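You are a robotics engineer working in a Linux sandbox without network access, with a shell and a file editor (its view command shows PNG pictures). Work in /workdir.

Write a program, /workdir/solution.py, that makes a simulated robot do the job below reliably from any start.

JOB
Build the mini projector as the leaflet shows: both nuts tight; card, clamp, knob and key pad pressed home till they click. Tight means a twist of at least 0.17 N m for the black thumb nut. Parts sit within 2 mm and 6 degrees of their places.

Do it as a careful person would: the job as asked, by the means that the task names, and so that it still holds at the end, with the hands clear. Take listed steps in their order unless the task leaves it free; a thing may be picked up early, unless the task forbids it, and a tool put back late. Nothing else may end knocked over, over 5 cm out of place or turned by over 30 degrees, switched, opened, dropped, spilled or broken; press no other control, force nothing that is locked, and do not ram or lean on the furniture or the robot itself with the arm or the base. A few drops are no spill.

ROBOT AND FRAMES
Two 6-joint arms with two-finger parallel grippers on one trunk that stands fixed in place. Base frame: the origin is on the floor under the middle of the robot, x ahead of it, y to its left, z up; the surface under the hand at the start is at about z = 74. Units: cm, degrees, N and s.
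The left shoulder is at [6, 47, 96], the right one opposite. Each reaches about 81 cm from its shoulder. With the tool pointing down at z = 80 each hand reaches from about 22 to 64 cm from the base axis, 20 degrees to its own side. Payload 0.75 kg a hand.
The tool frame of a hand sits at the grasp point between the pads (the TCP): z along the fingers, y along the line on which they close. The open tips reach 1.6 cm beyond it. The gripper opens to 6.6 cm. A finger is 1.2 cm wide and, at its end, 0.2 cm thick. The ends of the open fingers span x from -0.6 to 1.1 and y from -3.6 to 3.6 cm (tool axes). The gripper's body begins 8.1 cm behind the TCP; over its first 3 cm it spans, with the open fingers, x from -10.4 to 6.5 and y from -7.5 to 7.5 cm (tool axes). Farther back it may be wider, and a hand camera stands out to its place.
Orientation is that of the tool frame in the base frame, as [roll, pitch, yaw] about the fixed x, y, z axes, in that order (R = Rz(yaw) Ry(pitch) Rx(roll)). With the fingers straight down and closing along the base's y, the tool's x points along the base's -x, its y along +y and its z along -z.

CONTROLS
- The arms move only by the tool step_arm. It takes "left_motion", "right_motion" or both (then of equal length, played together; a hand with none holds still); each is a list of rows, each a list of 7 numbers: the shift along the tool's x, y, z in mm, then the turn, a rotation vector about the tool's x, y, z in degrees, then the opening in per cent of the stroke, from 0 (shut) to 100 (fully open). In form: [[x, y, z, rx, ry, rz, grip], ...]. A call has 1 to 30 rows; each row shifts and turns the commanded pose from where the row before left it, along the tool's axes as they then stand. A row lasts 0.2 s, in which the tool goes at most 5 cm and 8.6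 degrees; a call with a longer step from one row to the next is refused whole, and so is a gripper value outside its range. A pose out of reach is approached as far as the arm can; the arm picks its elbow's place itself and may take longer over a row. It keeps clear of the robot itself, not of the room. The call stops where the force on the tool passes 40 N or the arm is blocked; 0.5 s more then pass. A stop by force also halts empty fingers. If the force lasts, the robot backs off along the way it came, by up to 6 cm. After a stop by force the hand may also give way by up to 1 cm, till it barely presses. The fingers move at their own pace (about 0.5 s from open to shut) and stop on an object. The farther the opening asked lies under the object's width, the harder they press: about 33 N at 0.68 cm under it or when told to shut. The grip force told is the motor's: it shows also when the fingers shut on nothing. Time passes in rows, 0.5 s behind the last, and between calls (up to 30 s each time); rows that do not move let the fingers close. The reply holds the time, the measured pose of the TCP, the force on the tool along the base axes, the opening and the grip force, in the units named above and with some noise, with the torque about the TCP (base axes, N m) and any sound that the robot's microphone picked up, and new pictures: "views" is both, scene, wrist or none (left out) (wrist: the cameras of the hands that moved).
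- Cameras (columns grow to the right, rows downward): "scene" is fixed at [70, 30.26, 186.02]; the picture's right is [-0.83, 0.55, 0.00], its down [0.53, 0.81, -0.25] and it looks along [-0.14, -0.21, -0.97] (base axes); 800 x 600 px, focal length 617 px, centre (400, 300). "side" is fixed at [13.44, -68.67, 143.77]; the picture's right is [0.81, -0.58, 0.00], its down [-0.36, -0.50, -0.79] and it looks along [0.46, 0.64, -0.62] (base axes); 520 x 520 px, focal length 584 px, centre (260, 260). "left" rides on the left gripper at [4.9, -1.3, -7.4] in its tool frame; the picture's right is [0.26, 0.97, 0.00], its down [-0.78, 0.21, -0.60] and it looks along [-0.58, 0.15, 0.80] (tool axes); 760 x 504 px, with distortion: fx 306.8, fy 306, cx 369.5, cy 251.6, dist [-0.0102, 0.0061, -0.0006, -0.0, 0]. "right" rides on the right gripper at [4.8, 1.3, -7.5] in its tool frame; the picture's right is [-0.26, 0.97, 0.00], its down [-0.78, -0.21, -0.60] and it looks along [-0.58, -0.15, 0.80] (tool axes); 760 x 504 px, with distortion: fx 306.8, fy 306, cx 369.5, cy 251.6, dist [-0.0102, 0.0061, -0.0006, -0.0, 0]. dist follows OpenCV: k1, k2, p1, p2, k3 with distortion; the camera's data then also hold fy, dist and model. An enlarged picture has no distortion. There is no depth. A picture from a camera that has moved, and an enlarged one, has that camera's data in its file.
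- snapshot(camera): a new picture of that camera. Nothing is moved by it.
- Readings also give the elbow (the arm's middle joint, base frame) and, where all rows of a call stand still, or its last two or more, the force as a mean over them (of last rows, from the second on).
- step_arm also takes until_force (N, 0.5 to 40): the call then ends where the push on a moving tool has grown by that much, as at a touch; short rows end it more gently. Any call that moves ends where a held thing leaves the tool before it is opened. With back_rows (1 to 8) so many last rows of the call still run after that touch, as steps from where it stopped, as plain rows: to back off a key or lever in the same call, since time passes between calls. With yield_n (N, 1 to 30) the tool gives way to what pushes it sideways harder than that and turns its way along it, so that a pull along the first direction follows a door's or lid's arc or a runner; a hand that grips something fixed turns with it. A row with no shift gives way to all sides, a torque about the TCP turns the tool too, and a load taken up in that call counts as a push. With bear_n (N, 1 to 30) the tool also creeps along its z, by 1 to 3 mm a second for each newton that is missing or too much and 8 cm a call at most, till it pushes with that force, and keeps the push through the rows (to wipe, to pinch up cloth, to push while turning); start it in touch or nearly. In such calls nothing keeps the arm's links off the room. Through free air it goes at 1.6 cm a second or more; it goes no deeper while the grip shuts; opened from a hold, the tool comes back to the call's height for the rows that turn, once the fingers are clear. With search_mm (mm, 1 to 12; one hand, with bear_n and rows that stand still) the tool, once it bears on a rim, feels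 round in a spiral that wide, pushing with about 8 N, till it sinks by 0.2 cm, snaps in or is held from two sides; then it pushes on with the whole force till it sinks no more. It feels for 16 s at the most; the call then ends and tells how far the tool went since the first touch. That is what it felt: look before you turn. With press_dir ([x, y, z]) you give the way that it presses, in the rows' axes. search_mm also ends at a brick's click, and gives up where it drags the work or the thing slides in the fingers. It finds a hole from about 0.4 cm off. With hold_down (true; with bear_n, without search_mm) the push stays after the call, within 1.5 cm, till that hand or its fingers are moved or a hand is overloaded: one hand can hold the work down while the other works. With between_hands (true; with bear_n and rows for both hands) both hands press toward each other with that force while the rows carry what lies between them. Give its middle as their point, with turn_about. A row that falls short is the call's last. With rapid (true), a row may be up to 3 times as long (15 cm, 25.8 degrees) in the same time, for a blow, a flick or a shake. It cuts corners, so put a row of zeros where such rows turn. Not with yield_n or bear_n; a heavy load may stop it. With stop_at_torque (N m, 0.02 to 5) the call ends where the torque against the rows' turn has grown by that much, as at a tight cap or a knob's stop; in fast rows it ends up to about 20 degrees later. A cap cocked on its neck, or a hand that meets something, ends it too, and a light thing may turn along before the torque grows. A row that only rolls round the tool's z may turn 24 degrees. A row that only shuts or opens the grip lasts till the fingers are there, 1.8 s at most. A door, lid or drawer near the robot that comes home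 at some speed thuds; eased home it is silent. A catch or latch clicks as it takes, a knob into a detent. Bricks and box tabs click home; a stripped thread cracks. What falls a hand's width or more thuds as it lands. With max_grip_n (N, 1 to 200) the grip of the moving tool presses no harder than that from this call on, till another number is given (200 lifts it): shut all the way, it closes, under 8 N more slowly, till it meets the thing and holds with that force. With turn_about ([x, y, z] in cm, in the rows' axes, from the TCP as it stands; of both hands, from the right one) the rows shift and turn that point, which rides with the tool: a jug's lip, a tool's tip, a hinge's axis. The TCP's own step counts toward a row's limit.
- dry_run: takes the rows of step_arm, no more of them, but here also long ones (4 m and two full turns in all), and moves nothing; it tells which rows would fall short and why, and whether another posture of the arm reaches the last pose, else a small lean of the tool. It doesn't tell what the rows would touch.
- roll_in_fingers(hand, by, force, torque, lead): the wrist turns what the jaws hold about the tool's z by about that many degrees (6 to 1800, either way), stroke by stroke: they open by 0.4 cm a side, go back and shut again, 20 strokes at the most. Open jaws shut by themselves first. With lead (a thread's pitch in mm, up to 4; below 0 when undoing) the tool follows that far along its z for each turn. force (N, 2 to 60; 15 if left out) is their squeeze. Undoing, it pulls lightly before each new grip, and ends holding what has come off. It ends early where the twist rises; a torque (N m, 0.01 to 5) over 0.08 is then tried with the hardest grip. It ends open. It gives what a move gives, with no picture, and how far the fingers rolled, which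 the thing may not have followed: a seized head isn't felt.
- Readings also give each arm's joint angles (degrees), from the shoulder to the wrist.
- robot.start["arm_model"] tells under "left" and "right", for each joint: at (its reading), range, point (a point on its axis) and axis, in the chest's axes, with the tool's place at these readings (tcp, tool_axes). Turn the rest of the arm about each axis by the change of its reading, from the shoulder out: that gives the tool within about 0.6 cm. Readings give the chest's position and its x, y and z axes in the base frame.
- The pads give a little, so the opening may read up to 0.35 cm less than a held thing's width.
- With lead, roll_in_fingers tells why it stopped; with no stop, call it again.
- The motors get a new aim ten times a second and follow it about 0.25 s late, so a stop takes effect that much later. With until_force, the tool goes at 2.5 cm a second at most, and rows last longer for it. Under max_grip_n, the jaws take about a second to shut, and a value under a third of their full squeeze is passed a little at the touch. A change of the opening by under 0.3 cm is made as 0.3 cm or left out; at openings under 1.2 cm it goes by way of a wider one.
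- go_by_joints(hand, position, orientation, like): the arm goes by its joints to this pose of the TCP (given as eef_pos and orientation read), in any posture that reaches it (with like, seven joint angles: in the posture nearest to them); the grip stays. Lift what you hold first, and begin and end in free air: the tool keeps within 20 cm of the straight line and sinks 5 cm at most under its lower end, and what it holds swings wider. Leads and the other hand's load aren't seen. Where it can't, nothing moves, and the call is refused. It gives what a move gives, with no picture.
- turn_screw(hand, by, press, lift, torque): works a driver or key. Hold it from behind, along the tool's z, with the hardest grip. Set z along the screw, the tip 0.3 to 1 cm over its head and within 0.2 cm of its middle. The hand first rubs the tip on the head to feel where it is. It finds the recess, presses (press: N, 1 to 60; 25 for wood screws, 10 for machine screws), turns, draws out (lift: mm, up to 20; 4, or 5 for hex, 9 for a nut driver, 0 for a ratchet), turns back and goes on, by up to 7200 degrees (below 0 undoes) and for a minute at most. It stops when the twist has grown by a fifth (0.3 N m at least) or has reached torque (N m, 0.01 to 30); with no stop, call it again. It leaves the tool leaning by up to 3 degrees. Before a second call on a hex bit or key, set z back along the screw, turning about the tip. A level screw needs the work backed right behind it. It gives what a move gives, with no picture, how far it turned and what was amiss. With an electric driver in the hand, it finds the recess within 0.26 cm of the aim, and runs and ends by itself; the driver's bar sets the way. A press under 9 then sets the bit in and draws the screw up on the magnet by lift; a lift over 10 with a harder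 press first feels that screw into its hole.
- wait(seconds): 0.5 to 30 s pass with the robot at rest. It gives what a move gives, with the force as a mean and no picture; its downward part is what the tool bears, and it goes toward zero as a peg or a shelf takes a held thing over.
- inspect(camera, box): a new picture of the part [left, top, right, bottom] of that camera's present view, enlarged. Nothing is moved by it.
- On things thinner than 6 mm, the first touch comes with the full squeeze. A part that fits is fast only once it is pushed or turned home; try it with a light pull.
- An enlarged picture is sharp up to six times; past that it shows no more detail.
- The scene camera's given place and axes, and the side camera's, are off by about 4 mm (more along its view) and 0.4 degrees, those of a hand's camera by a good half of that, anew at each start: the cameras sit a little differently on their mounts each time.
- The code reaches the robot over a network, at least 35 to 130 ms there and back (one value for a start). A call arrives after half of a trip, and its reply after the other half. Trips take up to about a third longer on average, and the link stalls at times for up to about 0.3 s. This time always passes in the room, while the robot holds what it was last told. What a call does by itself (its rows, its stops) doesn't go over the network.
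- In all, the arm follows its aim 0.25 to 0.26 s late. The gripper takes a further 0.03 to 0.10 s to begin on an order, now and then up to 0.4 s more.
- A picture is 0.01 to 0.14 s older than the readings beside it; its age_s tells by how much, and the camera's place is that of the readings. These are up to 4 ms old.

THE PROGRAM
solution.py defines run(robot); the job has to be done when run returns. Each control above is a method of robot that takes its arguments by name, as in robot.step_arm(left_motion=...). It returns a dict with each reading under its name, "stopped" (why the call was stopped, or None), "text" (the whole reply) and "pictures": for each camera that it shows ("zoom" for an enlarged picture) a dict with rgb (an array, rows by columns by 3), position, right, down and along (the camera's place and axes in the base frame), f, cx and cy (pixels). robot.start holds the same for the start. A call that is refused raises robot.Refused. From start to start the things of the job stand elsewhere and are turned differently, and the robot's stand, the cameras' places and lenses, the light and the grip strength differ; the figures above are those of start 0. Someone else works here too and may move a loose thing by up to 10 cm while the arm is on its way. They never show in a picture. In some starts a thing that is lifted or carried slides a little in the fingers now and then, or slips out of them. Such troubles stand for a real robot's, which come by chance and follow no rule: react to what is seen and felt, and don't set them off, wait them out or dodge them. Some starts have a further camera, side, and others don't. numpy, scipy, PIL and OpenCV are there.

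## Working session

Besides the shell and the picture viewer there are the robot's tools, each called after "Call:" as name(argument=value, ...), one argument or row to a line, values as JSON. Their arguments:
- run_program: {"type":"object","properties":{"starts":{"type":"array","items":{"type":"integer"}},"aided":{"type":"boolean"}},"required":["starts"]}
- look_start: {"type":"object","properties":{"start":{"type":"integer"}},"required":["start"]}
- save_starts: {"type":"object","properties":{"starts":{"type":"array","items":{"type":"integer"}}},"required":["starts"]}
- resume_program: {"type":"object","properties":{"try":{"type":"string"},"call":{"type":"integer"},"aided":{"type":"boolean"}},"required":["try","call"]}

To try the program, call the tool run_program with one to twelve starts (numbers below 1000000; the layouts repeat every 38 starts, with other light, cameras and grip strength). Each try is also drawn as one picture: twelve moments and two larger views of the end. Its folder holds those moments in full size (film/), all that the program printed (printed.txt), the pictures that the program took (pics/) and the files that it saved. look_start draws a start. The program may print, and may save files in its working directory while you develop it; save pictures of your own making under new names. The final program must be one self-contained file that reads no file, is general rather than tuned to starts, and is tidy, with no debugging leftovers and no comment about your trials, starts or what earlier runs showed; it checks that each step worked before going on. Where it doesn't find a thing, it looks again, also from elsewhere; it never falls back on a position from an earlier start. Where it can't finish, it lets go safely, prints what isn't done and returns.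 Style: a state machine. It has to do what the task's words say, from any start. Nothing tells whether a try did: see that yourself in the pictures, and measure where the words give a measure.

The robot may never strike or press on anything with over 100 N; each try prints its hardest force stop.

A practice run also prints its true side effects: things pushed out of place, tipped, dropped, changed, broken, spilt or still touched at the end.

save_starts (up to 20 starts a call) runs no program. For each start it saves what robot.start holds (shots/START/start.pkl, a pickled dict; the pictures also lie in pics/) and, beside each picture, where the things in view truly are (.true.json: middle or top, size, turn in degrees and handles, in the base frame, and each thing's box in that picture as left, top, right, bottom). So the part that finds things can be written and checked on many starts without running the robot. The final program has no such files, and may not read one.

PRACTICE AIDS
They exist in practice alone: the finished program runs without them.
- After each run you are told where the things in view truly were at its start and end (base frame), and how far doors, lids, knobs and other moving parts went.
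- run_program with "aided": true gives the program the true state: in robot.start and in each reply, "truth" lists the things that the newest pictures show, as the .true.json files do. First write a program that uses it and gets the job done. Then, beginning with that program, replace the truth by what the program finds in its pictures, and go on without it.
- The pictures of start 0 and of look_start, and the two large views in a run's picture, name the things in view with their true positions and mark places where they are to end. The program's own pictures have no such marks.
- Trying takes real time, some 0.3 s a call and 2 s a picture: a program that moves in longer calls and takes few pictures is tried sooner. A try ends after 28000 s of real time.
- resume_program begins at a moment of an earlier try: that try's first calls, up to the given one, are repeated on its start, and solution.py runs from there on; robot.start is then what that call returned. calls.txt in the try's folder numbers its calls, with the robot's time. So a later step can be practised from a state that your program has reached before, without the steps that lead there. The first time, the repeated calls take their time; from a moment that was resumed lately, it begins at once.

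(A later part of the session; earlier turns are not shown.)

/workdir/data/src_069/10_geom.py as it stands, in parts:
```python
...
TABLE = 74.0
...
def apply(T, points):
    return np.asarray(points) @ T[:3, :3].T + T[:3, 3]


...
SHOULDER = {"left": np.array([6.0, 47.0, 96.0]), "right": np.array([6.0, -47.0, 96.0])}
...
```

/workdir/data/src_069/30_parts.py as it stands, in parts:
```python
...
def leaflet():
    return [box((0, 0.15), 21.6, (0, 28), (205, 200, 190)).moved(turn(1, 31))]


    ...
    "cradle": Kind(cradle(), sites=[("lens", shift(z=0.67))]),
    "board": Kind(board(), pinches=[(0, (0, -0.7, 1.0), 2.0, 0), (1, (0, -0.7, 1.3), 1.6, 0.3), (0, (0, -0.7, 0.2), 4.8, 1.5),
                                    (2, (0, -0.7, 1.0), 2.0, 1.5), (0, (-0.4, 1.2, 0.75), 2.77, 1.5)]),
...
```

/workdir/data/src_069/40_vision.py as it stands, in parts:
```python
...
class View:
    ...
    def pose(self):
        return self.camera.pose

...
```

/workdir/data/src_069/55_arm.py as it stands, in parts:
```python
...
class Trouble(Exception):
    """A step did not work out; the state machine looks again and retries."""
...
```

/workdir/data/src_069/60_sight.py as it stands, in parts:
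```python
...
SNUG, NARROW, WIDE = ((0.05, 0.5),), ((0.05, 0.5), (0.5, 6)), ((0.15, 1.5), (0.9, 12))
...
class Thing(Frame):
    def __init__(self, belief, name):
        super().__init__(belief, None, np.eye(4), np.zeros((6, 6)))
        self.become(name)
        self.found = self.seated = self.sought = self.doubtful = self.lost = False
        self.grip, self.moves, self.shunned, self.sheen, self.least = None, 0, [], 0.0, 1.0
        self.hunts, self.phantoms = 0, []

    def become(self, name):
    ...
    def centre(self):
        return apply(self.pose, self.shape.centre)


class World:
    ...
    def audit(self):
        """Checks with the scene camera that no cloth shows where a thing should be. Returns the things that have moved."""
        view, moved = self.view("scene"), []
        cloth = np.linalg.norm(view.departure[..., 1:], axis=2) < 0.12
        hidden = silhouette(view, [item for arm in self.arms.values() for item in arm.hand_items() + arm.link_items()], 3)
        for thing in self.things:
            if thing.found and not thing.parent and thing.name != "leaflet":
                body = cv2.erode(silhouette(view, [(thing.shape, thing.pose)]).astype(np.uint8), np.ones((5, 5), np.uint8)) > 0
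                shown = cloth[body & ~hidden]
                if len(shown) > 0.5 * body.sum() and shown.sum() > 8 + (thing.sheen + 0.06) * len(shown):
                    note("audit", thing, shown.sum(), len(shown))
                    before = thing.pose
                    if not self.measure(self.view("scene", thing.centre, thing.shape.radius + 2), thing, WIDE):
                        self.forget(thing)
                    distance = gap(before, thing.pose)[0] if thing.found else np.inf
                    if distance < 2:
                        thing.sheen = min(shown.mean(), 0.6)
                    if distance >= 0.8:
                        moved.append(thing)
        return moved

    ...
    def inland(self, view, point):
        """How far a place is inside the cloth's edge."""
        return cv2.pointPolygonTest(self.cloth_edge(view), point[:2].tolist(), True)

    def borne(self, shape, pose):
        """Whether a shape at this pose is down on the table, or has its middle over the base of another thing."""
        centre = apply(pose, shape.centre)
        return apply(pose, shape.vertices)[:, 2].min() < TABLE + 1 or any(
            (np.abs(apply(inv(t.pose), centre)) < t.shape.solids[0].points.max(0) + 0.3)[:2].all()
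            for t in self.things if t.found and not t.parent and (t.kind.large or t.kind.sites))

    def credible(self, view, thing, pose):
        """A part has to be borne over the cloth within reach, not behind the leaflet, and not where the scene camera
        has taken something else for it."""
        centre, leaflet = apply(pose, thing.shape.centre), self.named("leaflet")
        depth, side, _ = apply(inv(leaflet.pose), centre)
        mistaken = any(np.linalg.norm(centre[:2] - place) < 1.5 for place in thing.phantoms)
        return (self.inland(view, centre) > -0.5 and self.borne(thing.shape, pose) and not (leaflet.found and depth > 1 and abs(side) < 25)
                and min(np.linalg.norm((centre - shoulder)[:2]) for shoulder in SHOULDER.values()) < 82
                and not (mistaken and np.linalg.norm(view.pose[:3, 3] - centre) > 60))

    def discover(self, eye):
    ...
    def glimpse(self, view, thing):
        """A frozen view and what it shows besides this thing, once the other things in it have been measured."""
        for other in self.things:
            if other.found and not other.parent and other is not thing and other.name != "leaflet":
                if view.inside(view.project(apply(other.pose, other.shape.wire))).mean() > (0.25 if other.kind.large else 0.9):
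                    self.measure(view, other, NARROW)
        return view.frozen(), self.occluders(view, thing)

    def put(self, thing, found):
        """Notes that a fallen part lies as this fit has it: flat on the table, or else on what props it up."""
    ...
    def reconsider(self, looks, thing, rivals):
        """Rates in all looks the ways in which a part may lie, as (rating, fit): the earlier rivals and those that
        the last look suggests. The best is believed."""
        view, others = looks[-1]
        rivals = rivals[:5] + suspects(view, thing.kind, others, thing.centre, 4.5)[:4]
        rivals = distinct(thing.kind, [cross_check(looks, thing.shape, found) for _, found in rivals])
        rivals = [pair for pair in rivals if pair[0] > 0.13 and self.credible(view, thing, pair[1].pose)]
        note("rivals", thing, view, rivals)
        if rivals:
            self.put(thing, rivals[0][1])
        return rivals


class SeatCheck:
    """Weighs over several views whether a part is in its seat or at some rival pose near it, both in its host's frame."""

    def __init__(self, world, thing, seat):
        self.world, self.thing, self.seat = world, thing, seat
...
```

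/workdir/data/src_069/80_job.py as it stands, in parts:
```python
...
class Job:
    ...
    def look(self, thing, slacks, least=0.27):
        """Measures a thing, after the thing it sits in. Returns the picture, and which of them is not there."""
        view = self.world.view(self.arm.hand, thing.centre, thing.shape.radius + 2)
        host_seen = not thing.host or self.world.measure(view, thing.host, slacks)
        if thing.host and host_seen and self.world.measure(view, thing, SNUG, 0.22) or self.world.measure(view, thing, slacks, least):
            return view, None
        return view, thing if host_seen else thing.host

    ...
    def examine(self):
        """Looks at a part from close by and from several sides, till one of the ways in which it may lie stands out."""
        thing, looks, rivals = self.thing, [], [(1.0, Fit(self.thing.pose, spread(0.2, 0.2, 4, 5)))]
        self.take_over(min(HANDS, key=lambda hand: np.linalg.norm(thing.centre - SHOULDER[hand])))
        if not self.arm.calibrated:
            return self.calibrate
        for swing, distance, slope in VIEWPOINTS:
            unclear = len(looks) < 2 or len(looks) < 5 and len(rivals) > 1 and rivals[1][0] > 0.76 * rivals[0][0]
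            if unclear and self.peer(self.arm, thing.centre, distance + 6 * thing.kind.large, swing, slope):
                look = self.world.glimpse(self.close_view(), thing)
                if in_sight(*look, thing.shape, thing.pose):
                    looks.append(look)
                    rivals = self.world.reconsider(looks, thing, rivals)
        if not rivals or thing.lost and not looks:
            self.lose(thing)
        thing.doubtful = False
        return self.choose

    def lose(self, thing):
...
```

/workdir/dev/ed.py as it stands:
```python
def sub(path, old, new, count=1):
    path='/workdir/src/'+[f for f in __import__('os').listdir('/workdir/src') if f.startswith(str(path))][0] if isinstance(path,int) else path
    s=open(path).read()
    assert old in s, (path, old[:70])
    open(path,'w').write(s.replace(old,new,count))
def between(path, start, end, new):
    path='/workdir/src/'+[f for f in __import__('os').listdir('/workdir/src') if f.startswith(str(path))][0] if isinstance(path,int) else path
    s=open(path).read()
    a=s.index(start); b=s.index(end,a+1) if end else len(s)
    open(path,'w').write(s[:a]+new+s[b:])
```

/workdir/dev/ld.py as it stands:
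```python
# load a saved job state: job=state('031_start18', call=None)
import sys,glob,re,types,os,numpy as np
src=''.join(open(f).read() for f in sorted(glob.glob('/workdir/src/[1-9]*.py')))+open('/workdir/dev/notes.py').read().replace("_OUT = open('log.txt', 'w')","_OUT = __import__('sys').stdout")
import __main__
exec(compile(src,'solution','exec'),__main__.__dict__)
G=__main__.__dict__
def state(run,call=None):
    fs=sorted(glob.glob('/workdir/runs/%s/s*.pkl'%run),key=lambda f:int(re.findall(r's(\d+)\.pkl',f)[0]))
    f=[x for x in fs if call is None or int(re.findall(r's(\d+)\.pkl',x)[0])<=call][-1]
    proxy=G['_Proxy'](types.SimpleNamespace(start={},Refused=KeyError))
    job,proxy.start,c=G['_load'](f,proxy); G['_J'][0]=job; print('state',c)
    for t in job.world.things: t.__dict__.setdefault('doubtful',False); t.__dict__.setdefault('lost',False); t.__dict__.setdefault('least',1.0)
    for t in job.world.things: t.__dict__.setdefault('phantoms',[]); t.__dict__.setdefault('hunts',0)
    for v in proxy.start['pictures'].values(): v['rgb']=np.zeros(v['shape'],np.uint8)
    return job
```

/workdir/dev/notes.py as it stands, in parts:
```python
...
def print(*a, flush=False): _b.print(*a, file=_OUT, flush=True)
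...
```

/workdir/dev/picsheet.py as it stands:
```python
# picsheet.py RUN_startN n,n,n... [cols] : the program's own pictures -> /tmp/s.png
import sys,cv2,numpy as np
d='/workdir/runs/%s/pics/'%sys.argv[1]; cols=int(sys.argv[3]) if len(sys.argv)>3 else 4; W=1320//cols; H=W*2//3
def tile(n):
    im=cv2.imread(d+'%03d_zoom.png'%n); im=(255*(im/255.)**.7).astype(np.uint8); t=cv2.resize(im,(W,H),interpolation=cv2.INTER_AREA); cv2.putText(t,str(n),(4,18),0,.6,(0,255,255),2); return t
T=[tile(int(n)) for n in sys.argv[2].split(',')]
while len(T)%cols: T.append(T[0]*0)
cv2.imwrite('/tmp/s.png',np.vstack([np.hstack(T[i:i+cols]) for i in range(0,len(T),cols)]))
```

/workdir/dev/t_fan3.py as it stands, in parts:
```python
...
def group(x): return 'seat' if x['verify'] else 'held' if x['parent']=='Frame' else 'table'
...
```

View /tmp/s.png

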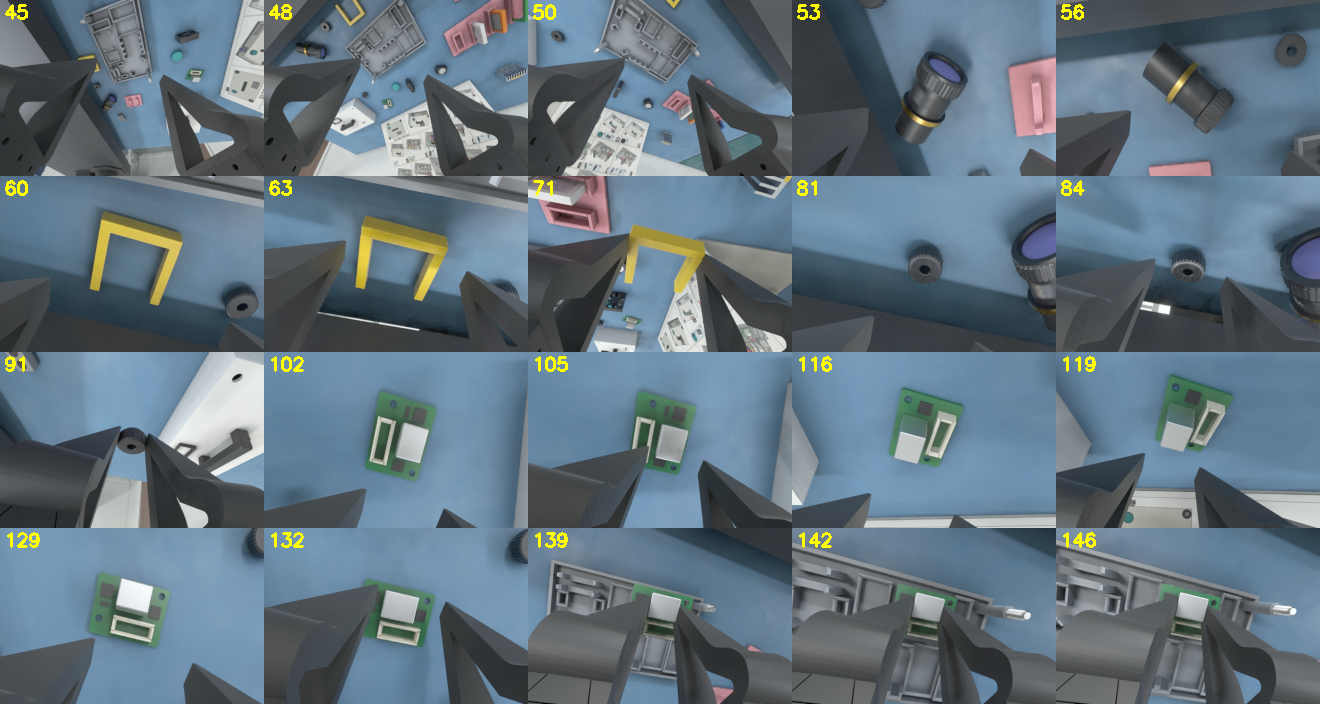

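```bash
cd /workdir/dev; cat > pinchstats.py <<'E'
# outcome of each planned pinch
import glob,re,collections,sys
S=collections.defaultdict(lambda:collections.Counter())
for f in sorted(glob.glob('/workdir/runs/0[4-9]*_start*/log.txt')):
    if int(f.split('/')[-2][:3])<40: continue
    key=None
    for l in open(f):
        m=re.match(r'   plan (.+?) (left|right) w([\d.]+~?) lean',l)
        if m: key=(m.group(1),m.group(3))
        if key and l.startswith('GRASP'): S[key]['n']+=1
        m=re.match(r'(grasp|lift|carry|insert|press|verify|set_down|release): (.*)',l)
        if key and m:
            t=m.group(2); k='close' if 'did not close' in t else 'down' if 'get down' in t else 'slip' if 'left the' in t else 'moved' if 'moved' in t else 'reach' if 'reach' in t else 'sit' if 'sit' in t else 'turn' if 'turned' in t else 'enter' if 'enter' in t else m.group(1)+':'+t[-25:]
            S[key][k]+=1
for k in sorted(S): print(k,dict(S[k]))
E
python pinchstats.py; sed -n '/^def board/,/^def /p' ../src/30_parts.py; grep -n "def leaning" -A14 ../src/55_arm.py; grep -n "def send" -A22 ../src/55_arm.py;  grep -n "def play" -A32 ../src/55_arm.py
```

```text
('blue plate', '5.0') {'n': 98, 'slip': 1, 'sit': 2, 'down': 1}
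('board', '1.6') {'n': 27, 'slip': 2, 'close': 3}
('board', '1.6~') {'n': 1}
('board', '2.0') {'n': 103, 'moved': 5}
('board', '2.0~') {'n': 2, 'moved': 1}
('board', '2.8') {'n': 1}
('card', '0.6') {'n': 3}
('card', '2.2') {'n': 98, 'slip': 3}
('card', '2.6') {'n': 1}
('chassis', '0.8') {'n': 87, 'slip': 4}
('chassis', '0.8~') {'n': 2, 'reach': 2}
('chassis', '5.6') {'n': 2}
('clamp', '0.6') {'n': 12, 'moved': 1}
('clamp', '0.6~') {'n': 1}
('clamp', '4.8') {'n': 259, 'moved': 3, 'enter': 1, 'slip': 1, 'set_down:e is now the measured one': 1}
('cover', '1.3') {'n': 122, 'slip': 6, 'sit': 3, 'carry:assis is not where it was': 3, 'moved': 1}
('cover', '1.3~') {'n': 21, 'reach': 4, 'slip': 1, 'moved': 1}
('fan', '1.2') {'n': 12}
('fan', '4.0') {'n': 103, 'enter': 1, 'slip': 3}
('funnel', '2.6') {'n': 1}
('funnel', '5.0') {'n': 113, 'moved': 5, 'slip': 1}
('keypad', '1.8') {'n': 85, 'slip': 1, 'moved': 1}
('keypad', '3.8') {'n': 51, 'moved': 2}
('keypad', '3.8~') {'n': 1}
('knob', '2.7') {'n': 108, 'slip': 1, 'moved': 1}
('lamp', '1.9') {'n': 5}
('lamp', '5.0') {'n': 96, 'slip': 1}
('lens', '3.0') {'n': 86, 'slip': 2, 'sit': 4, 'turn': 7, 'close': 2}
('lens', '3.5') {'n': 38, 'turn': 3, 'sit': 1}
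('mirror', '0.7') {'n': 5}
('mirror', '5.6') {'n': 97}
('nut', '2.2') {'n': 361, 'down': 3, 'carry:s not show in the fingers': 2, 'moved': 6, 'grasp:e is now the measured one': 1, 'slip': 3, 'turn': 1, 'close': 6}
('nut', '2.2~') {'n': 5, 'close': 2, 'grasp:far along as the tool got': 1, 'down': 1, 'slip': 1}
('orange plate', '0.7') {'n': 5}
('orange plate', '5.0') {'n': 90, 'slip': 1}
('speaker', '2.2') {'n': 63, 'slip': 1, 'moved': 1}
('speaker', '3.0') {'n': 46, 'moved': 2, 'down': 1}
('white plate', '0.7') {'n': 5}
('white plate', '5.0') {'n': 187, 'sit': 3, 'slip': 1}
def board():
    solids = [box(2.4, 1.9, (0, 0.19), (40, 105, 55)), box(1.0, (-1.5, 0.1), (0.19, 1.97), (190, 190, 192))]
    solids += pocket(shift(-0.4, 1.1), 1.125, 0.325, 0.26, (0.19, 0.905), LEAD, (200, 195, 175))
    chips = (((-2.05, -1.35), (-0.7, 0.1)), ((1.3, 2.1), (-1.3, -0.5)), ((1.4, 2.0), (-0.16, 0.08)))
    return solids + [box(x, y, (0.19, 0.27), DARK) for x, y in chips]


def speaker():
164:    def leaning(self, pose, force):
165-        """The command that keeps the tool at a pose while it bears straight down with this force."""
166-        q = self.angles(pose)
167-        torques = -force * jacobian(self.hand, q)[2] / 100
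168-        self.way = np.where(np.abs(torques) > 0.3 * self.STIFFNESS * self.FRICTION, np.sign(torques), self.way)
169-        return self.aim_for(q + torques / self.STIFFNESS)
170-
171-    def slanted(self, gate, height):
172-        return self.angles(raised(gate, height, self.up)) - np.clip(height / RUN_IN, 0, 1.4) * self.slant
173-
174-    def line_up(self, gate, path, scale=1.0, up=UP):
175-        """Follows a path to above a gate pose and starts down toward it. Each joint gets a run-up, so that it
176-        keeps turning one way from here on and its friction stays the same."""
177-        self.up, natural = up, self.angles(gate) - self.angles(raised(gate, RUN_IN, up))
178-        way = np.where(np.abs(natural) > 0.06, np.sign(natural), self.way)
135:    def send(self, aims, **options):
136-        halt = self.play(self.rows_to(aims), **options)
137-        if halt:
138-            raise (Trouble if self.reply["stopped"] else Shortfall)("the %s arm %s" % (self.hand, halt))
139-
140-    def jump(self, pose):
141-        """Goes by the joints through free air. That makes the commanded pose known again, as it is not after a stop."""
142-        q, self.bias = self.angles(pose), np.zeros(3)
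143-        aim = self.aim_for(q)
144-        angles = Rotation.from_matrix(aim[:3, :3]).as_euler("xyz", degrees=True)
145-        reply = self.robot.go_by_joints(hand=self.hand, position=aim[:3, 3].tolist(), orientation=angles.tolist(),
146-                                        like=np.insert(q, 2, 0).tolist())
147-        self.aim, self.adrift = aim, False
148-        self.take(reply)
149-
150-    def aims_along(self, path):
151-        """Commands for a path of joint readings. A joint that would have to turn back only a little stays."""
152-        expected, aims = self.joints.read, []
153-        for q in path:
154-            moves = ((q - expected) * self.way > 0) | (np.abs(q - expected) > self.STICKY)
155-            self.way = np.where(moves, np.sign(q - expected), self.way)
156-            expected = np.where(moves, q, expected)
157-            aims.append(self.aim_for(expected))
125:    def play(self, rows, **options):
126-        """Runs rows; returns why they were stopped, if they were."""
127-        self.parked = False
128-        for first in range(0, len(rows), 30):
129-            motion = {self.hand + "_motion": np.array(rows[first:first + 30]).tolist()}
130-            halt = self.take(self.robot.step_arm(**motion, **options))
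131-            if halt:
132-                return halt
133-        return None
134-
135-    def send(self, aims, **options):
136-        halt = self.play(self.rows_to(aims), **options)
137-        if halt:
138-            raise (Trouble if self.reply["stopped"] else Shortfall)("the %s arm %s" % (self.hand, halt))
139-
140-    def jump(self, pose):
141-        """Goes by the joints through free air. That makes the commanded pose known again, as it is not after a stop."""
142-        q, self.bias = self.angles(pose), np.zeros(3)
143-        aim = self.aim_for(q)
144-        angles = Rotation.from_matrix(aim[:3, :3]).as_euler("xyz", degrees=True)
145-        reply = self.robot.go_by_joints(hand=self.hand, position=aim[:3, 3].tolist(), orientation=angles.tolist(),
146-                                        like=np.insert(q, 2, 0).tolist())
147-        self.aim, self.adrift = aim, False
148-        self.take(reply)
149-
150-    def aims_along(self, path):
151-        """Commands for a path of joint readings. A joint that would have to turn back only a little stays."""
152-        expected, aims = self.joints.read, []
153-        for q in path:
154-            moves = ((q - expected) * self.way > 0) | (np.abs(q - expected) > self.STICKY)
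155-            self.way = np.where(moves, np.sign(q - expected), self.way)
156-            expected = np.where(moves, q, expected)
157-            aims.append(self.aim_for(expected))
```

```bash
cd /workdir/runs; grep -l "did not close on the board" 0[4-9]*/log.txt | while read f; do echo $f; grep -B9 "did not close on the board" $f | cut -c1-150; done; grep -h -A14 "plan board .* w1.6 " 0[4-9]*/log.txt | grep "   grip" | awk '{print $2}' | sort -n | tr '\n' ' '; grep -n "^PINCH\|^TIP" ../src/*.py
```

```text
064_start372/log.txt
   plan board left w1.6 lean25->(30,3)25
APPROACH t=217 cpu=53 c101
   see #27 board 0.57 d=[-0.1 0.5 -0.7] [0.0 0.1 -0.0] err [-2 -0 -1]
   turns board [0.57 0.16 0.19 0.14]
GRASP t=228 cpu=54 c104
   servo [1.1 2.0 -0.4]
   see #28 board 0.59 d=[0.1 -0.3 -0.3] [-0.1 0.0 -0.1] err [-2 -0 -1]
   servo [-1.0 0.2 0.5] [-1.7 0.6 -1.9] [-0.5 -0.3 1.3]
   grip 2.14 of 1.60 f=33.4
grasp: the fingers did not close on the board
--
   plan board left w1.6 lean25->(30,3)25
APPROACH t=241 cpu=55 c113
   see #29 board 0.56 d=[-1.9 0.2 0.3] [0.1 -0.2 0.4] err [-1 -1 -0]
   turns board [0.56 0.10 0.27 0.10]
GRASP t=250 cpu=55 c117
   servo [1.0 0.2 0.9]
   see #30 board 0.51 d=[-1.5 0.2 0.1] [-0.1 0.1 0.4] err [-1 -1 -0]
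   servo [0.7 0.7 1.9] [-0.1 -0.3 -0.4]
   grip 2.12 of 1.60 f=33.0
grasp: the fingers did not close on the board
--
   plan board left w1.6 lean25->(30,3)25
APPROACH t=262 cpu=56 c125
   see #31 board 0.50 d=[-4.3 -0.8 -0.5] [0.1 -0.1 1.3] err [-2 -1 -1]
   turns board [0.51 0.14 0.18 0.15]
GRASP t=271 cpu=57 c129
   servo [1.0 0.6 -1.0]
   see #32 board 0.58 d=[0.4 -0.6 -0.2] [0.0 0.1 -0.1] err [-2 -1 -0]
   servo [2.0 -1.0 3.9] [1.5 -1.8 1.4]
   grip 2.12 of 1.60 f=32.9
grasp: the fingers did not close on the board
1.48 1.48 1.48 1.48 1.48 1.48 1.48 1.48 1.49 1.49 1.49 1.49 1.49 1.50 1.50 1.50 1.50 1.50 1.50 1.50 1.50 1.51 1.52 2.12 2.12 2.14 ../src/30_parts.py:12:TIP, TIP_MIDDLE, FULL_OPENING = 1.6, 0.36, 6.6
../src/30_parts.py:13:PINCH = np.array([TIP_MIDDLE, 0.0, TIP - 0.15])
```

```bash
cd /workdir; sed -n 1,124p src/55_arm.py; python dev/picsheet.py 069_start155 395,398,400,403,409,411,413,418,420,421,423,430 4 2>&1 | tail -1; ls runs/069_start155/pics | grep png | awk -F_ '$1>380 && $1<470 {printf "%s ",$1}'
```

```text
# ---------------------------------------------------------------- arms

RUN_IN = 1.2


class Trouble(Exception):
    """A step did not work out; the state machine looks again and retries."""


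class Shortfall(Trouble):
    """An arm could not reach a pose, and went as near to it as it could."""


def pose_of(reply, hand):
    T = shift(*reply[hand + "_eef_pos"])
    T[:3, :3] = Rotation.from_euler("xyz", reply[hand + "_orientation"], degrees=True).as_matrix()
    return T


def line(A, B, step=2.5):
    """Poses from A (left out) to B, slowing toward the end."""
    distance, angle = gap(A, B)
    count = math.ceil(1.5 * max(distance / step, angle / 6.0, 0.1))
    return [blend(A, B, 1 - (1 - (i + 1) / count) ** 1.5) for i in range(count)]


class Arm:
    """Moves the true tool pose, making up for the joints' offsets, sag and friction."""

    SAG = np.array([0.0, -0.115, -0.14, -0.8, -0.8, 0.0])
    FRICTION = np.array([0.25, 0.7, 0.4, 0.12, 0.15, 0.3])
    STICKY = np.array([0.2, 0.2, 0.2, 0.06, 0.06, 0.3])
    RUN_UP = np.array([0.35, 0.4, 0.35, 0.25, 0.25, 0.6])
    STIFFNESS = np.array([2.0, 4.3, 2.1, 0.43, 1.0, 0.3])
    WRIST = np.array([0, 0, 0, 1, 1, 1])
    FLEX = spread(0.025, 0.025, 0.1, 0.06)

    def __init__(self, robot, belief, hand):
        self.robot, self.hand = robot, hand
        self.joints = Joints(belief, hand)
        self.tool = Frame(belief, self.joints, np.eye(4), self.FLEX)
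        self.aim, self.grip, self.heard = None, FULL_OPENING, ""
        self.way, self.bias, self.error = np.ones(6), np.zeros(3), np.zeros(3)
        self.slant, self.height, self.up = np.zeros(6), 0.0, UP
        self.calibrated = self.parked = False
        self.adrift = True
        self.take(robot.start)
        self.mount = inv(pose_of(robot.start, hand)) @ camera_pose(robot.start["pictures"][hand])
        self.camera = Frame(belief, self.tool, self.mount, spread(0.2, 0.25, 0.15, 0.15))

    @property
    def pose(self):
        return self.tool.pose

    @property
    def roll(self):
        return MIRROR[self.hand] * self.joints.read[5]

    def shoulder_torque(self, weight):
        """What the shoulder has to bear (N m) with this weight (N) in the hand."""
        return gravity_torques(self.hand, self.joints.read)[1] - weight * jacobian(self.hand, self.joints.read)[2, 1] / 100

    def hand_items(self):
        return [(jaws(round(self.opening, 1)), self.pose), (PALM, self.pose)]

    def link_items(self):
        frames = link_frames(self.hand, self.joints.read)
        return [(UPPER_LINK, frames[1]), (FORE_LINK, frames[2])]

    def take(self, reply):
        """Notes a reply. Returns why the call did not go as asked, if so; the commanded pose is then only roughly known."""
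        self.reply, self.opening = reply, reply[self.hand + "_opening"]
        self.twist = -pose_of(reply, self.hand)[:3, 2] @ reply[self.hand + "_wrist_torque"]
        self.heard += reply["text"]
        read = inverse(self.hand, pose_of(reply, self.hand))
        told = np.delete(reply[self.hand + "_joint angles"], 2)
        self.follow(read if np.abs(read - told).max() < 3 else told)
        halt = reply["stopped"] or ("fell short of its reach" if "out of reach" in reply["text"] else None)
        if halt:
            self.lose_aim()
        return halt

    def lose_aim(self):
        sag = self.SAG * gravity_torques(self.hand, self.joints.read)
        self.aim = forward(self.hand, self.joints.read + sag - np.clip(sag, -self.FRICTION, self.FRICTION))
        self.bias, self.adrift = np.zeros(3), True

    def follow(self, read):
        before = self.joints.pose
        self.joints.take(read)
        distance, angle = gap(before, self.joints.pose)
        keep = math.exp(-distance / 25 - angle / 60)
        self.tool.fade(keep, self.FLEX)
        self.tool.local = from_twist(keep * to_twist(self.tool.local))

    def angles(self, pose):
        """The joint readings at which the tool truly has this pose."""
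        q = inverse(self.hand, pose @ inv(self.tool.local))
        if np.isnan(q).any():
            raise Trouble("a pose is out of reach")
        return q - self.joints.offsets - Joints.BENDING * gravity_torques(self.hand, q)

    def aim_for(self, q):
        """The pose to command so that the joints, turning the way they do, come to rest at these readings."""
        return shift(*self.bias) @ forward(self.hand, q + self.SAG * gravity_torques(self.hand, q) + self.FRICTION * self.way)

    def row(self, step):
        self.aim = self.aim @ from_twist(step)
        return [*step[:3] * 10, *step[3:] / DEG, min(100.0, 100 * self.grip / FULL_OPENING)]

    def rows_to(self, aims):
        rows = []
        for target in aims:
            distance, angle = gap(self.aim, target)
            for left in range(math.ceil(max(distance / 4.8, angle / 8.3, 0.5)), 0, -1):
                rows.append(self.row(to_twist(inv(self.aim) @ target) / left))
        return rows

    def roll_rows(self, degrees, pace):
        count = math.ceil(abs(degrees) / pace)
        return [self.row(np.r_[0, 0, 0, 0, 0, degrees / count * DEG]) for _ in range(count)]

TypeError: unsupported operand type(s) for /: 'NoneType' and 'float'
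386 387 395 396 399 406 408 413 423 425 430 437 438 446 448 450 452 453 456 462 464 469 
```

```bash
cd /workdir/dev; cat > lensins.py <<'E'
# every lens insertion: servo, heights, outcome
import glob,re,sys
for f in sorted(glob.glob('/workdir/runs/0[5-9]*_start*/log.txt')):
    if int(f.split('/')[-2][:3])<53: continue
    on=False; out=[]
    for l in open(f):
        m=re.match(r'   plan (.+?) (left|right) w([\d.]+~?) lean(\d+)->\(.*?\)(\d+)( \+)?',l)
        if m:
            on=m.group(1)=='lens' and not m.group(6); out=[f.split('/')[-2].replace('_start','/'),'w'+m.group(3),'lean'+m.group(5)]; ins=False
        if not on: continue
        if l.startswith('INSERT'): ins=True
        if not ins: continue
        m=re.match(r'   DOWN h ([\d.-]+) of [\d.]+ xy(\[.*?\])',l)
        if m: out.append('D%s%s'%m.groups())
        m=re.match(r'   ROCK(\d) h [\d.-]+ -> ([\d.-]+)',l)
        if m: out.append('R%s>%s'%m.groups())
        m=re.match(r'   see #\d+ lens [\d.]+ d=\[(\S+) (\S+) (\S+)\] \[(\S+) (\S+) (\S+)\]',l)
        if m and any(o[0]=='D' for o in out): out.append('dz%s t%.0f'%(m.group(3),max(abs(float(m.group(4))),abs(float(m.group(5))))))
        m=re.match(r'   SEATED lens \[\S+ \S+ (\S+)\]',l)
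        if m or re.match(r'[a-z_]+: ',l):
            print(' '.join(out),'=>',m.group(1) if m else l.strip()[8:40]); on=False
E
python lensins.py; sed -n '/^def lens/,/^def /p' ../src/30_parts.py; sed -n '/^def chassis/,/^def /p' ../src/30_parts.py; grep -n "LENS_SEAT" ../src/30_parts.py | head -3
```

```text
053/220 w3.0 lean0 D0.35[-0.2 -0.8] dz-0.0 t1 => 0.2
053/224 w3.0 lean0 D0.25[0.3 0.1] dz-0.0 t0 => 0.2
054/225 w3.0 lean12 D0.28[-0.2 1.3] dz-0.3 t0 => 0.2
054/226 w3.0 lean0 D0.52[0.1 -0.8] R0>0.41 R1>-0.33 dz5.4 t8 => the lens has turned in the finge
054/226 w3.0 lean11 D0.59[0.2 -0.6] R0>-0.12 dz1.2 t2 => 0.2
054/227 w3.5 lean12 D0.39[-0.2 0.3] dz-0.6 t1 => 0.2
054/228 w3.0 lean12 D0.16[0.5 0.6] dz-0.1 t0 => 0.2
054/229 w3.0 lean0 D0.58[-0.2 0.1] R0>0.47 R1>-0.12 dz3.5 t6 => 0.2
054/230 w3.0 lean25 D0.69[-0.9 0.2] R0>-0.12 dz0.1 t0 => 0.2
054/231 w3.5 lean12 D0.28[0.4 -1.4] dz-0.3 t1 => 0.2
054/232 w3.0 lean0 D0.36[0.2 0.4] dz-0.4 t1 => 0.2
054/233 w3.0 lean12 D0.20[0.4 -0.1] dz0.2 t0 => 0.2
054/234 w3.0 lean23 D0.19[-0.1 -0.7] dz0.1 t0 => 0.2
054/235 w3.0 lean0 D0.80[0.1 -0.9] R0>0.19 dz0.2 t0 => 0.2
054/236 w3.0 lean0 D0.20[0.1 0.8] dz-0.1 t0 => 0.2
056/237 w3.0 lean12 D0.40[-0.2 -0.8] dz0.2 t0 => 0.2
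056/238 w3.0 lean12 D0.69[-0.4 1.1] R0>0.01 dz0.2 t0 => 0.2
064/300 w3.0 lean0 D0.27[0.8 1.6] dz-0.1 t0 => 0.2
064/305 w3.5 lean12 D0.33[-0.3 0.1] dz-0.3 t0 => 0.2
064/306 w3.0 lean25 D0.78[-0.3 -0.3] R0>0.45 R0>0.21 dz6.5 t15 => the lens has turned in the finge
064/306 w3.0 lean10 D0.45[0.3 -0.9] R0>0.20 dz1.7 t3 => 3.2
064/310 w3.0 lean23 D0.28[0.8 -1.3] R0>0.13 dz1.3 t2 R1>-0.00 => 0.2
064/318 w3.5 lean12 D0.31[-0.4 0.1] dz0.0 t0 => 0.2
064/325 w3.5 lean12 D0.60[-1.1 -0.7] R0>-0.09 dz0.7 t4 => 1.2
064/331 w3.5 lean0 D0.27[0.3 0.3] dz-0.2 t0 => 0.2
064/356 w3.5 lean12 D0.57[3.0 0.6] R0>0.19 dz4.3 t8 => the lens has turned in the finge
064/356 w3.5 lean3 D0.27[-0.0 -0.6] dz0.0 t0 => 0.2
064/367 w3.0 lean0 D0.28[0.2 -1.0] dz-0.4 t0 => 0.2
064/372 w3.0 lean25 D0.39[0.6 1.6] R0>0.20 dz1.0 t1 => 3.2
064/374 w3.0 lean0 D0.64[0.4 -1.6] R0>0.47 R0>-0.05 dz2.9 t6 => 0.2
064/381 w3.5 lean12 D0.29[0.1 0.0] dz-0.4 t1 => 0.2
065/372 w3.5 lean0 D0.19[0.4 0.8] dz-0.7 t0 => 0.2
068/302 w3.0 lean0 D0.29[0.2 1.1] dz0.1 t0 => 0.2
068/315 w3.0 lean12 D0.42[-0.3 0.3] dz-0.0 t0 => 0.2
068/319 w3.0 lean12 D0.37[0.5 0.6] dz-0.5 t0 => the lens does not sit in its pla
068/319 w3.5 lean0 D0.37[0.5 -0.4] dz0.0 t0 => 0.2
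068/320 w3.0 lean12 D0.07[0.5 0.6] dz-0.1 t0 => 0.2
068/329 w3.0 lean0 D0.33[0.5 -0.4] dz-0.5 t0 => 0.2
068/333 w3.0 lean0 D0.34[0.4 -0.6] dz0.2 t0 => 0.2
068/340 w3.0 lean0 D0.24[0.9 0.8] dz-0.1 t0 => 0.2
068/355 w3.0 lean0 D0.41[-0.9 0.4] R0>0.24 R1>0.08 dz1.4 t10 => the lens has turned in the finge
068/355 w3.0 lean5 D0.54[-0.8 -0.6] R0>0.50 R1>-0.06 dz2.1 t4 => 0.2
068/362 w3.0 lean0 D0.42[-0.1 -0.3] dz-0.6 t1 => 0.2
068/389 w3.0 lean12 D0.65[-1.3 1.5] R0>0.64 R1>-0.10 dz0.3 t1 => 0.2
068/398 w3.0 lean0 D0.34[0.7 0.1] dz-0.2 t0 => 0.2
068/399 w3.0 lean12 D0.26[-0.3 -0.1] dz0.0 t0 => 0.2
def lens():
    black, glass = (62, 62, 64), (85, 80, 150)
    rings = ((1.465, (-1.81, 3.1), black, False), (1.79, (0.37, 0.81), (175, 140, 50), False), (1.775, (0.36, 0.82), black, False),
             (1.76, (-3.1, -1.81), black, False), (1.2, (3.1, 3.11), glass, True), (1.25, (-3.11, -3.1), glass, True))
    return [disc(r, span, colour, sides=36, ghost=ghost).moved(shift(z=1.75) @ turn(0, -90)) for r, span, colour, ghost in rings]


def clamp():
def chassis():
    solids = [box(9.1, 5.8, (0, FLOOR), (71, 71, 73))]
    for T in (np.eye(4), turn(2, 180)):
        solids += [box(9.5, (5.82, 6.2), (0, RIM), GREY).moved(T), box((9.12, 9.5), 5.82, (0, RIM), GREY).moved(T)]
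    for x, y, half_x, half_y, top in ((-7.7, 2.4, 1.035, 2.535, 1.8), (-4.74, 2.4, 1.335, 2.535, 1.5),
                                      (3.7, -2.1, 0.335, 0.635, 1.7), (7.9, -2.1, 0.335, 0.635, 1.7),
                                      (1.3, -3.5, 1.135, 1.535, 1.5), (-6.6, -3.3, 0.635, 2.035, 2.0)):
        solids += pocket(shift(x, y), half_x, half_y, 0.275, (FLOOR, top), LEAD, GREY)
    solids += plate_guides(shift(-0.3, 2.4), (-2.1, -0.7, 0.7, 2.1), 2.535)
    solids += plate_guides(shift(5.8, 2.4) @ turn(2, 45), (0,), 2.835)
    for y in (-3.475, -4.715):
        solids += saddle(shift(5.8, y), (FLOOR, 1.9, 3.4), GREY)
    for x, y in ((-4.8, -4.9), (-1.0, -2.6)):
        solids += [disc(0.45, (FLOOR, 1.3), GREY, x, y, 16), lathe([(0.2, 1.3), (0.2, 1.95), (0.11, 2.1)], GREY, x, y, 10)]
    solids += [disc(0.3, (FLOOR, 1.3), GREY, x, y, 14) for x, y in ((-4.8, -2.1), (-1.0, -4.9))]
    return solids + posts()


def lamp():
10:LID, LENS_SEAT = 4.5, (5.8, -4.69, 1.63)
127:        solid.moved(shift(*LENS_SEAT)) for solid in lens() if solid.points[:, 1].min() + LENS_SEAT[1] < -6.3]
319:    step("lens", *LENS_SEAT, 0.8),
```

```bash
cd /workdir/dev; python - <<'E'
from ed import *
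sub(30,'(1, (0, -0.7, 1.3), 1.6, 0.3)','(1, (0, -0.7, 1.42), 1.6, 0.6)')
sub(60,'''        return apply(pose, shape.vertices)[:, 2].min() < TABLE + 1 or any(''','''        return apply(pose, shape.vertices)[:, 2].min() < TABLE + slack or any(''')
sub(60,'''    def borne(self, shape, pose):
        """Whether a shape at this pose is down on the table, or has its middle over the base of another thing."""''','''    def borne(self, shape, pose, slack):
        """Whether a shape at this pose is within slack (cm) of the table, or has its middle over the base of another thing."""''')
sub(60,'''        mistaken = any(np.linalg.norm(centre[:2] - place) < 1.5 for place in thing.phantoms)
        return (self.inland(view, centre) > -0.5 and self.borne(thing.shape, pose) and not (leaflet.found and depth > 1 and abs(side) < 25)
                and min(np.linalg.norm((centre - shoulder)[:2]) for shoulder in SHOULDER.values()) < 82
                and not (mistaken and np.linalg.norm(view.pose[:3, 3] - centre) > 60))
''','''        distance = np.linalg.norm(view.pose[:3, 3] - centre)
        mistaken = distance > 60 and any(np.linalg.norm(centre[:2] - place) < 1.5 for place in thing.phantoms)
        return (self.inland(view, centre) > -0.5 and self.borne(thing.shape, pose, 0.6 + distance / 55)
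                and min(np.linalg.norm((centre - shoulder)[:2]) for shoulder in SHOULDER.values()) < 82
                and not mistaken and not (leaflet.found and depth > 1 and abs(side) < 25))
''')
sub(60,'''        self.hunts, self.phantoms = 0, []
''','''        self.hunts, self.phantoms, self.looks = 0, [], []
''')
sub(60,'''            self.put(thing, rivals[0][1])
        return rivals
''','''            self.put(thing, rivals[0][1])
        return rivals

    def second_guess(self, looks, view, thing):
        """Whether a part that was examined in these looks, but does not fit this view, lies at its place in another way."""
        before = thing.centre
        return looks and self.reconsider(looks + [self.glimpse(view, thing)], thing, []) and np.linalg.norm(thing.centre - before) < 1.5
''')
sub(80,'''        thing.doubtful = False
        return self.choose
''','''        thing.doubtful, thing.looks = False, looks
        return self.choose
''')
sub(80,'''        before = thing.pose
        view, gone = self.look(thing, WIDE)
        if gone:
''','''        before, looks, thing.looks = thing.pose, thing.looks, []
        view, gone = self.look(thing, WIDE)
        if gone is thing and self.world.second_guess(looks, view, thing):
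            raise Trouble("the %s lies another way" % thing.name)
        if gone:
''')
E
grep -n "borne(" ../src/*.py; sed -i "s/t.__dict__.setdefault('hunts',0)/t.__dict__.setdefault('hunts',0); t.__dict__.setdefault('looks',[])/" ld.py; export OMP_NUM_THREADS=1 OPENBLAS_NUM_THREADS=1; python replay_survey.py 069_start152 | tail -8; cat hooks.py; sed -n '/^def run/,$p' notes.py
```

```text
../src/60_sight.py:300:    def borne(self, shape, pose, slack):
../src/60_sight.py:314:        return (self.inland(view, centre) > -0.5 and self.borne(thing.shape, pose, 0.6 + distance / 55)
enter knob 0.50 [ 40.1 -33.2]
enter nut 0.50 [ 26.7 -20. ]
enter nut 0.48 [25.7  2.8]
enter speaker 0.46 [61.5 50.4]
enter funnel 0.46 [40.5 38.9]
enter fan 0.44 [68.5 35.2]
enter lamp 0.29 [38.5 45.7]
enter lens 0.37 [ 31.2 -11.4]

def drop_hook(names, patience=7, share=1.0):
    def hook(job):
        rng = np.random.default_rng(int(job.robot.start['left_eef_pos'][0] * 100)); S = dict(armed=False, done=set(), since=0, left=len(job.steps))
        play0, carry0, choose0 = Arm.play, Job.carry, Job.choose
        def play(arm, rows, **o):
            if S['armed']:
                S['armed'] = False; rows = rows[:30]; k = int(rng.integers(0, max(1, len(rows) - 1)))
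                rows = [list(r) for r in rows[:k + 2]]
                for r in rows[k:]: r[6] = min(100, r[6] + 45)
                play0(arm, rows); print('   DROPPED %s row %d at %s' % (job.thing.name, k, _f(job.thing.centre, 0)))
                arm.aim, arm.adrift = forward(arm.hand, arm.joints.read), True
                job.world.forget(job.thing); arm.grip = min(6.6, arm.grip + 2.5)
                raise Trouble('the held thing left the tool (test)')
            return play0(arm, rows, **o)
        def carry(j):
            if j.step and j.thing.name in names and len(j.steps) not in S['done']:
                S['done'].add(len(j.steps)); S['armed'] = rng.random() < share
            return carry0(j)
        def choose(j):
            if S['left'] != len(j.steps): S['left'], S['since'] = len(j.steps), j.troubles
            if j.steps and j.troubles - S['since'] > patience and not j.holding:
                name = j.steps.pop(0).name; print('GAVE UP ' + name); j.turned = None
                if name == 'board': j.steps = [s for s in j.steps if s.name != 'card']
                if name == 'cover': j.steps = []
                lost = [t for t in j.world.things if t.name == name and not t.seated]
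                t = min(lost, key=lambda t: t.known); t.seated, t.doubtful, t.sought = True, False, False
                S['left'], S['since'] = len(j.steps), j.troubles
            return choose0(j)
        Arm.play, Job.carry, Job.choose = play, carry, choose
    return hook
SMALL = ('board', 'speaker', 'card', 'funnel', 'lamp', 'orange plate', 'white plate', 'blue plate', 'fan', 'mirror', 'lens', 'clamp', 'nut', 'keypad', 'knob')
def reverify(job):
    job.steps.insert(0, job.step); job.thing.seated = False
    job.survey = lambda: (job.__dict__.pop('survey'), job.verify)[1]; job.survey.__name__ = 'resumed'
def run(robot):
    proxy = _Proxy(robot)
    try:
        if _opt('RESUME'):
            choices = _opt('RESUME') if isinstance(_opt('RESUME'), list) else [_opt('RESUME')]
            loaded = [(_load('/workdir/runs/' + c.split(':')[0], proxy), c.split(':')[1:]) for c in choices]
            (job, proxy.start, _CALLS[0]), hooks = min(loaded, key=lambda e: abs(max(x.reply['clock'] for x in e[0][0].arms.values()) - robot.start['clock']) + sum(np.abs(np.subtract(x.reply[h + '_eef_pos'], robot.start[h + '_eef_pos'])).sum() for h, x in e[0][0].arms.items() if h + '_eef_pos' in robot.start))
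            for v in proxy.start['pictures'].values(): v['rgb'] = np.zeros(v['shape'], np.uint8)
            for t in job.world.things: t.__dict__.setdefault('sought', False); t.__dict__.setdefault('doubtful', False); t.__dict__.setdefault('lost', not t.found); t.__dict__.setdefault('least', 1.0)
            job.__dict__.setdefault('turned', None); job.__dict__.setdefault('sprung', []); job.__dict__.setdefault('misfits', 0); job.__dict__.setdefault('swept', 0); [(t.__dict__.setdefault('phantoms', []), t.__dict__.setdefault('hunts', 0)) for t in job.world.things]
            job.survey = lambda: (job.__dict__.pop('survey'), job.choose)[1]; job.survey.__name__ = 'resumed'
            for h in hooks: globals()[h](job)
        else: job = Job(proxy)
        if _opt('ONLY'): job.steps = [s for s in job.steps if s.name in _opt('ONLY')]
        if _opt('HOOK'): _opt('HOOK')(job)
        job.run()
    except SystemExit: print('dev stop')
    except Exception: print(traceback.format_exc()[-900:]); _b.print('CRASH')
    finally: _flush()
```

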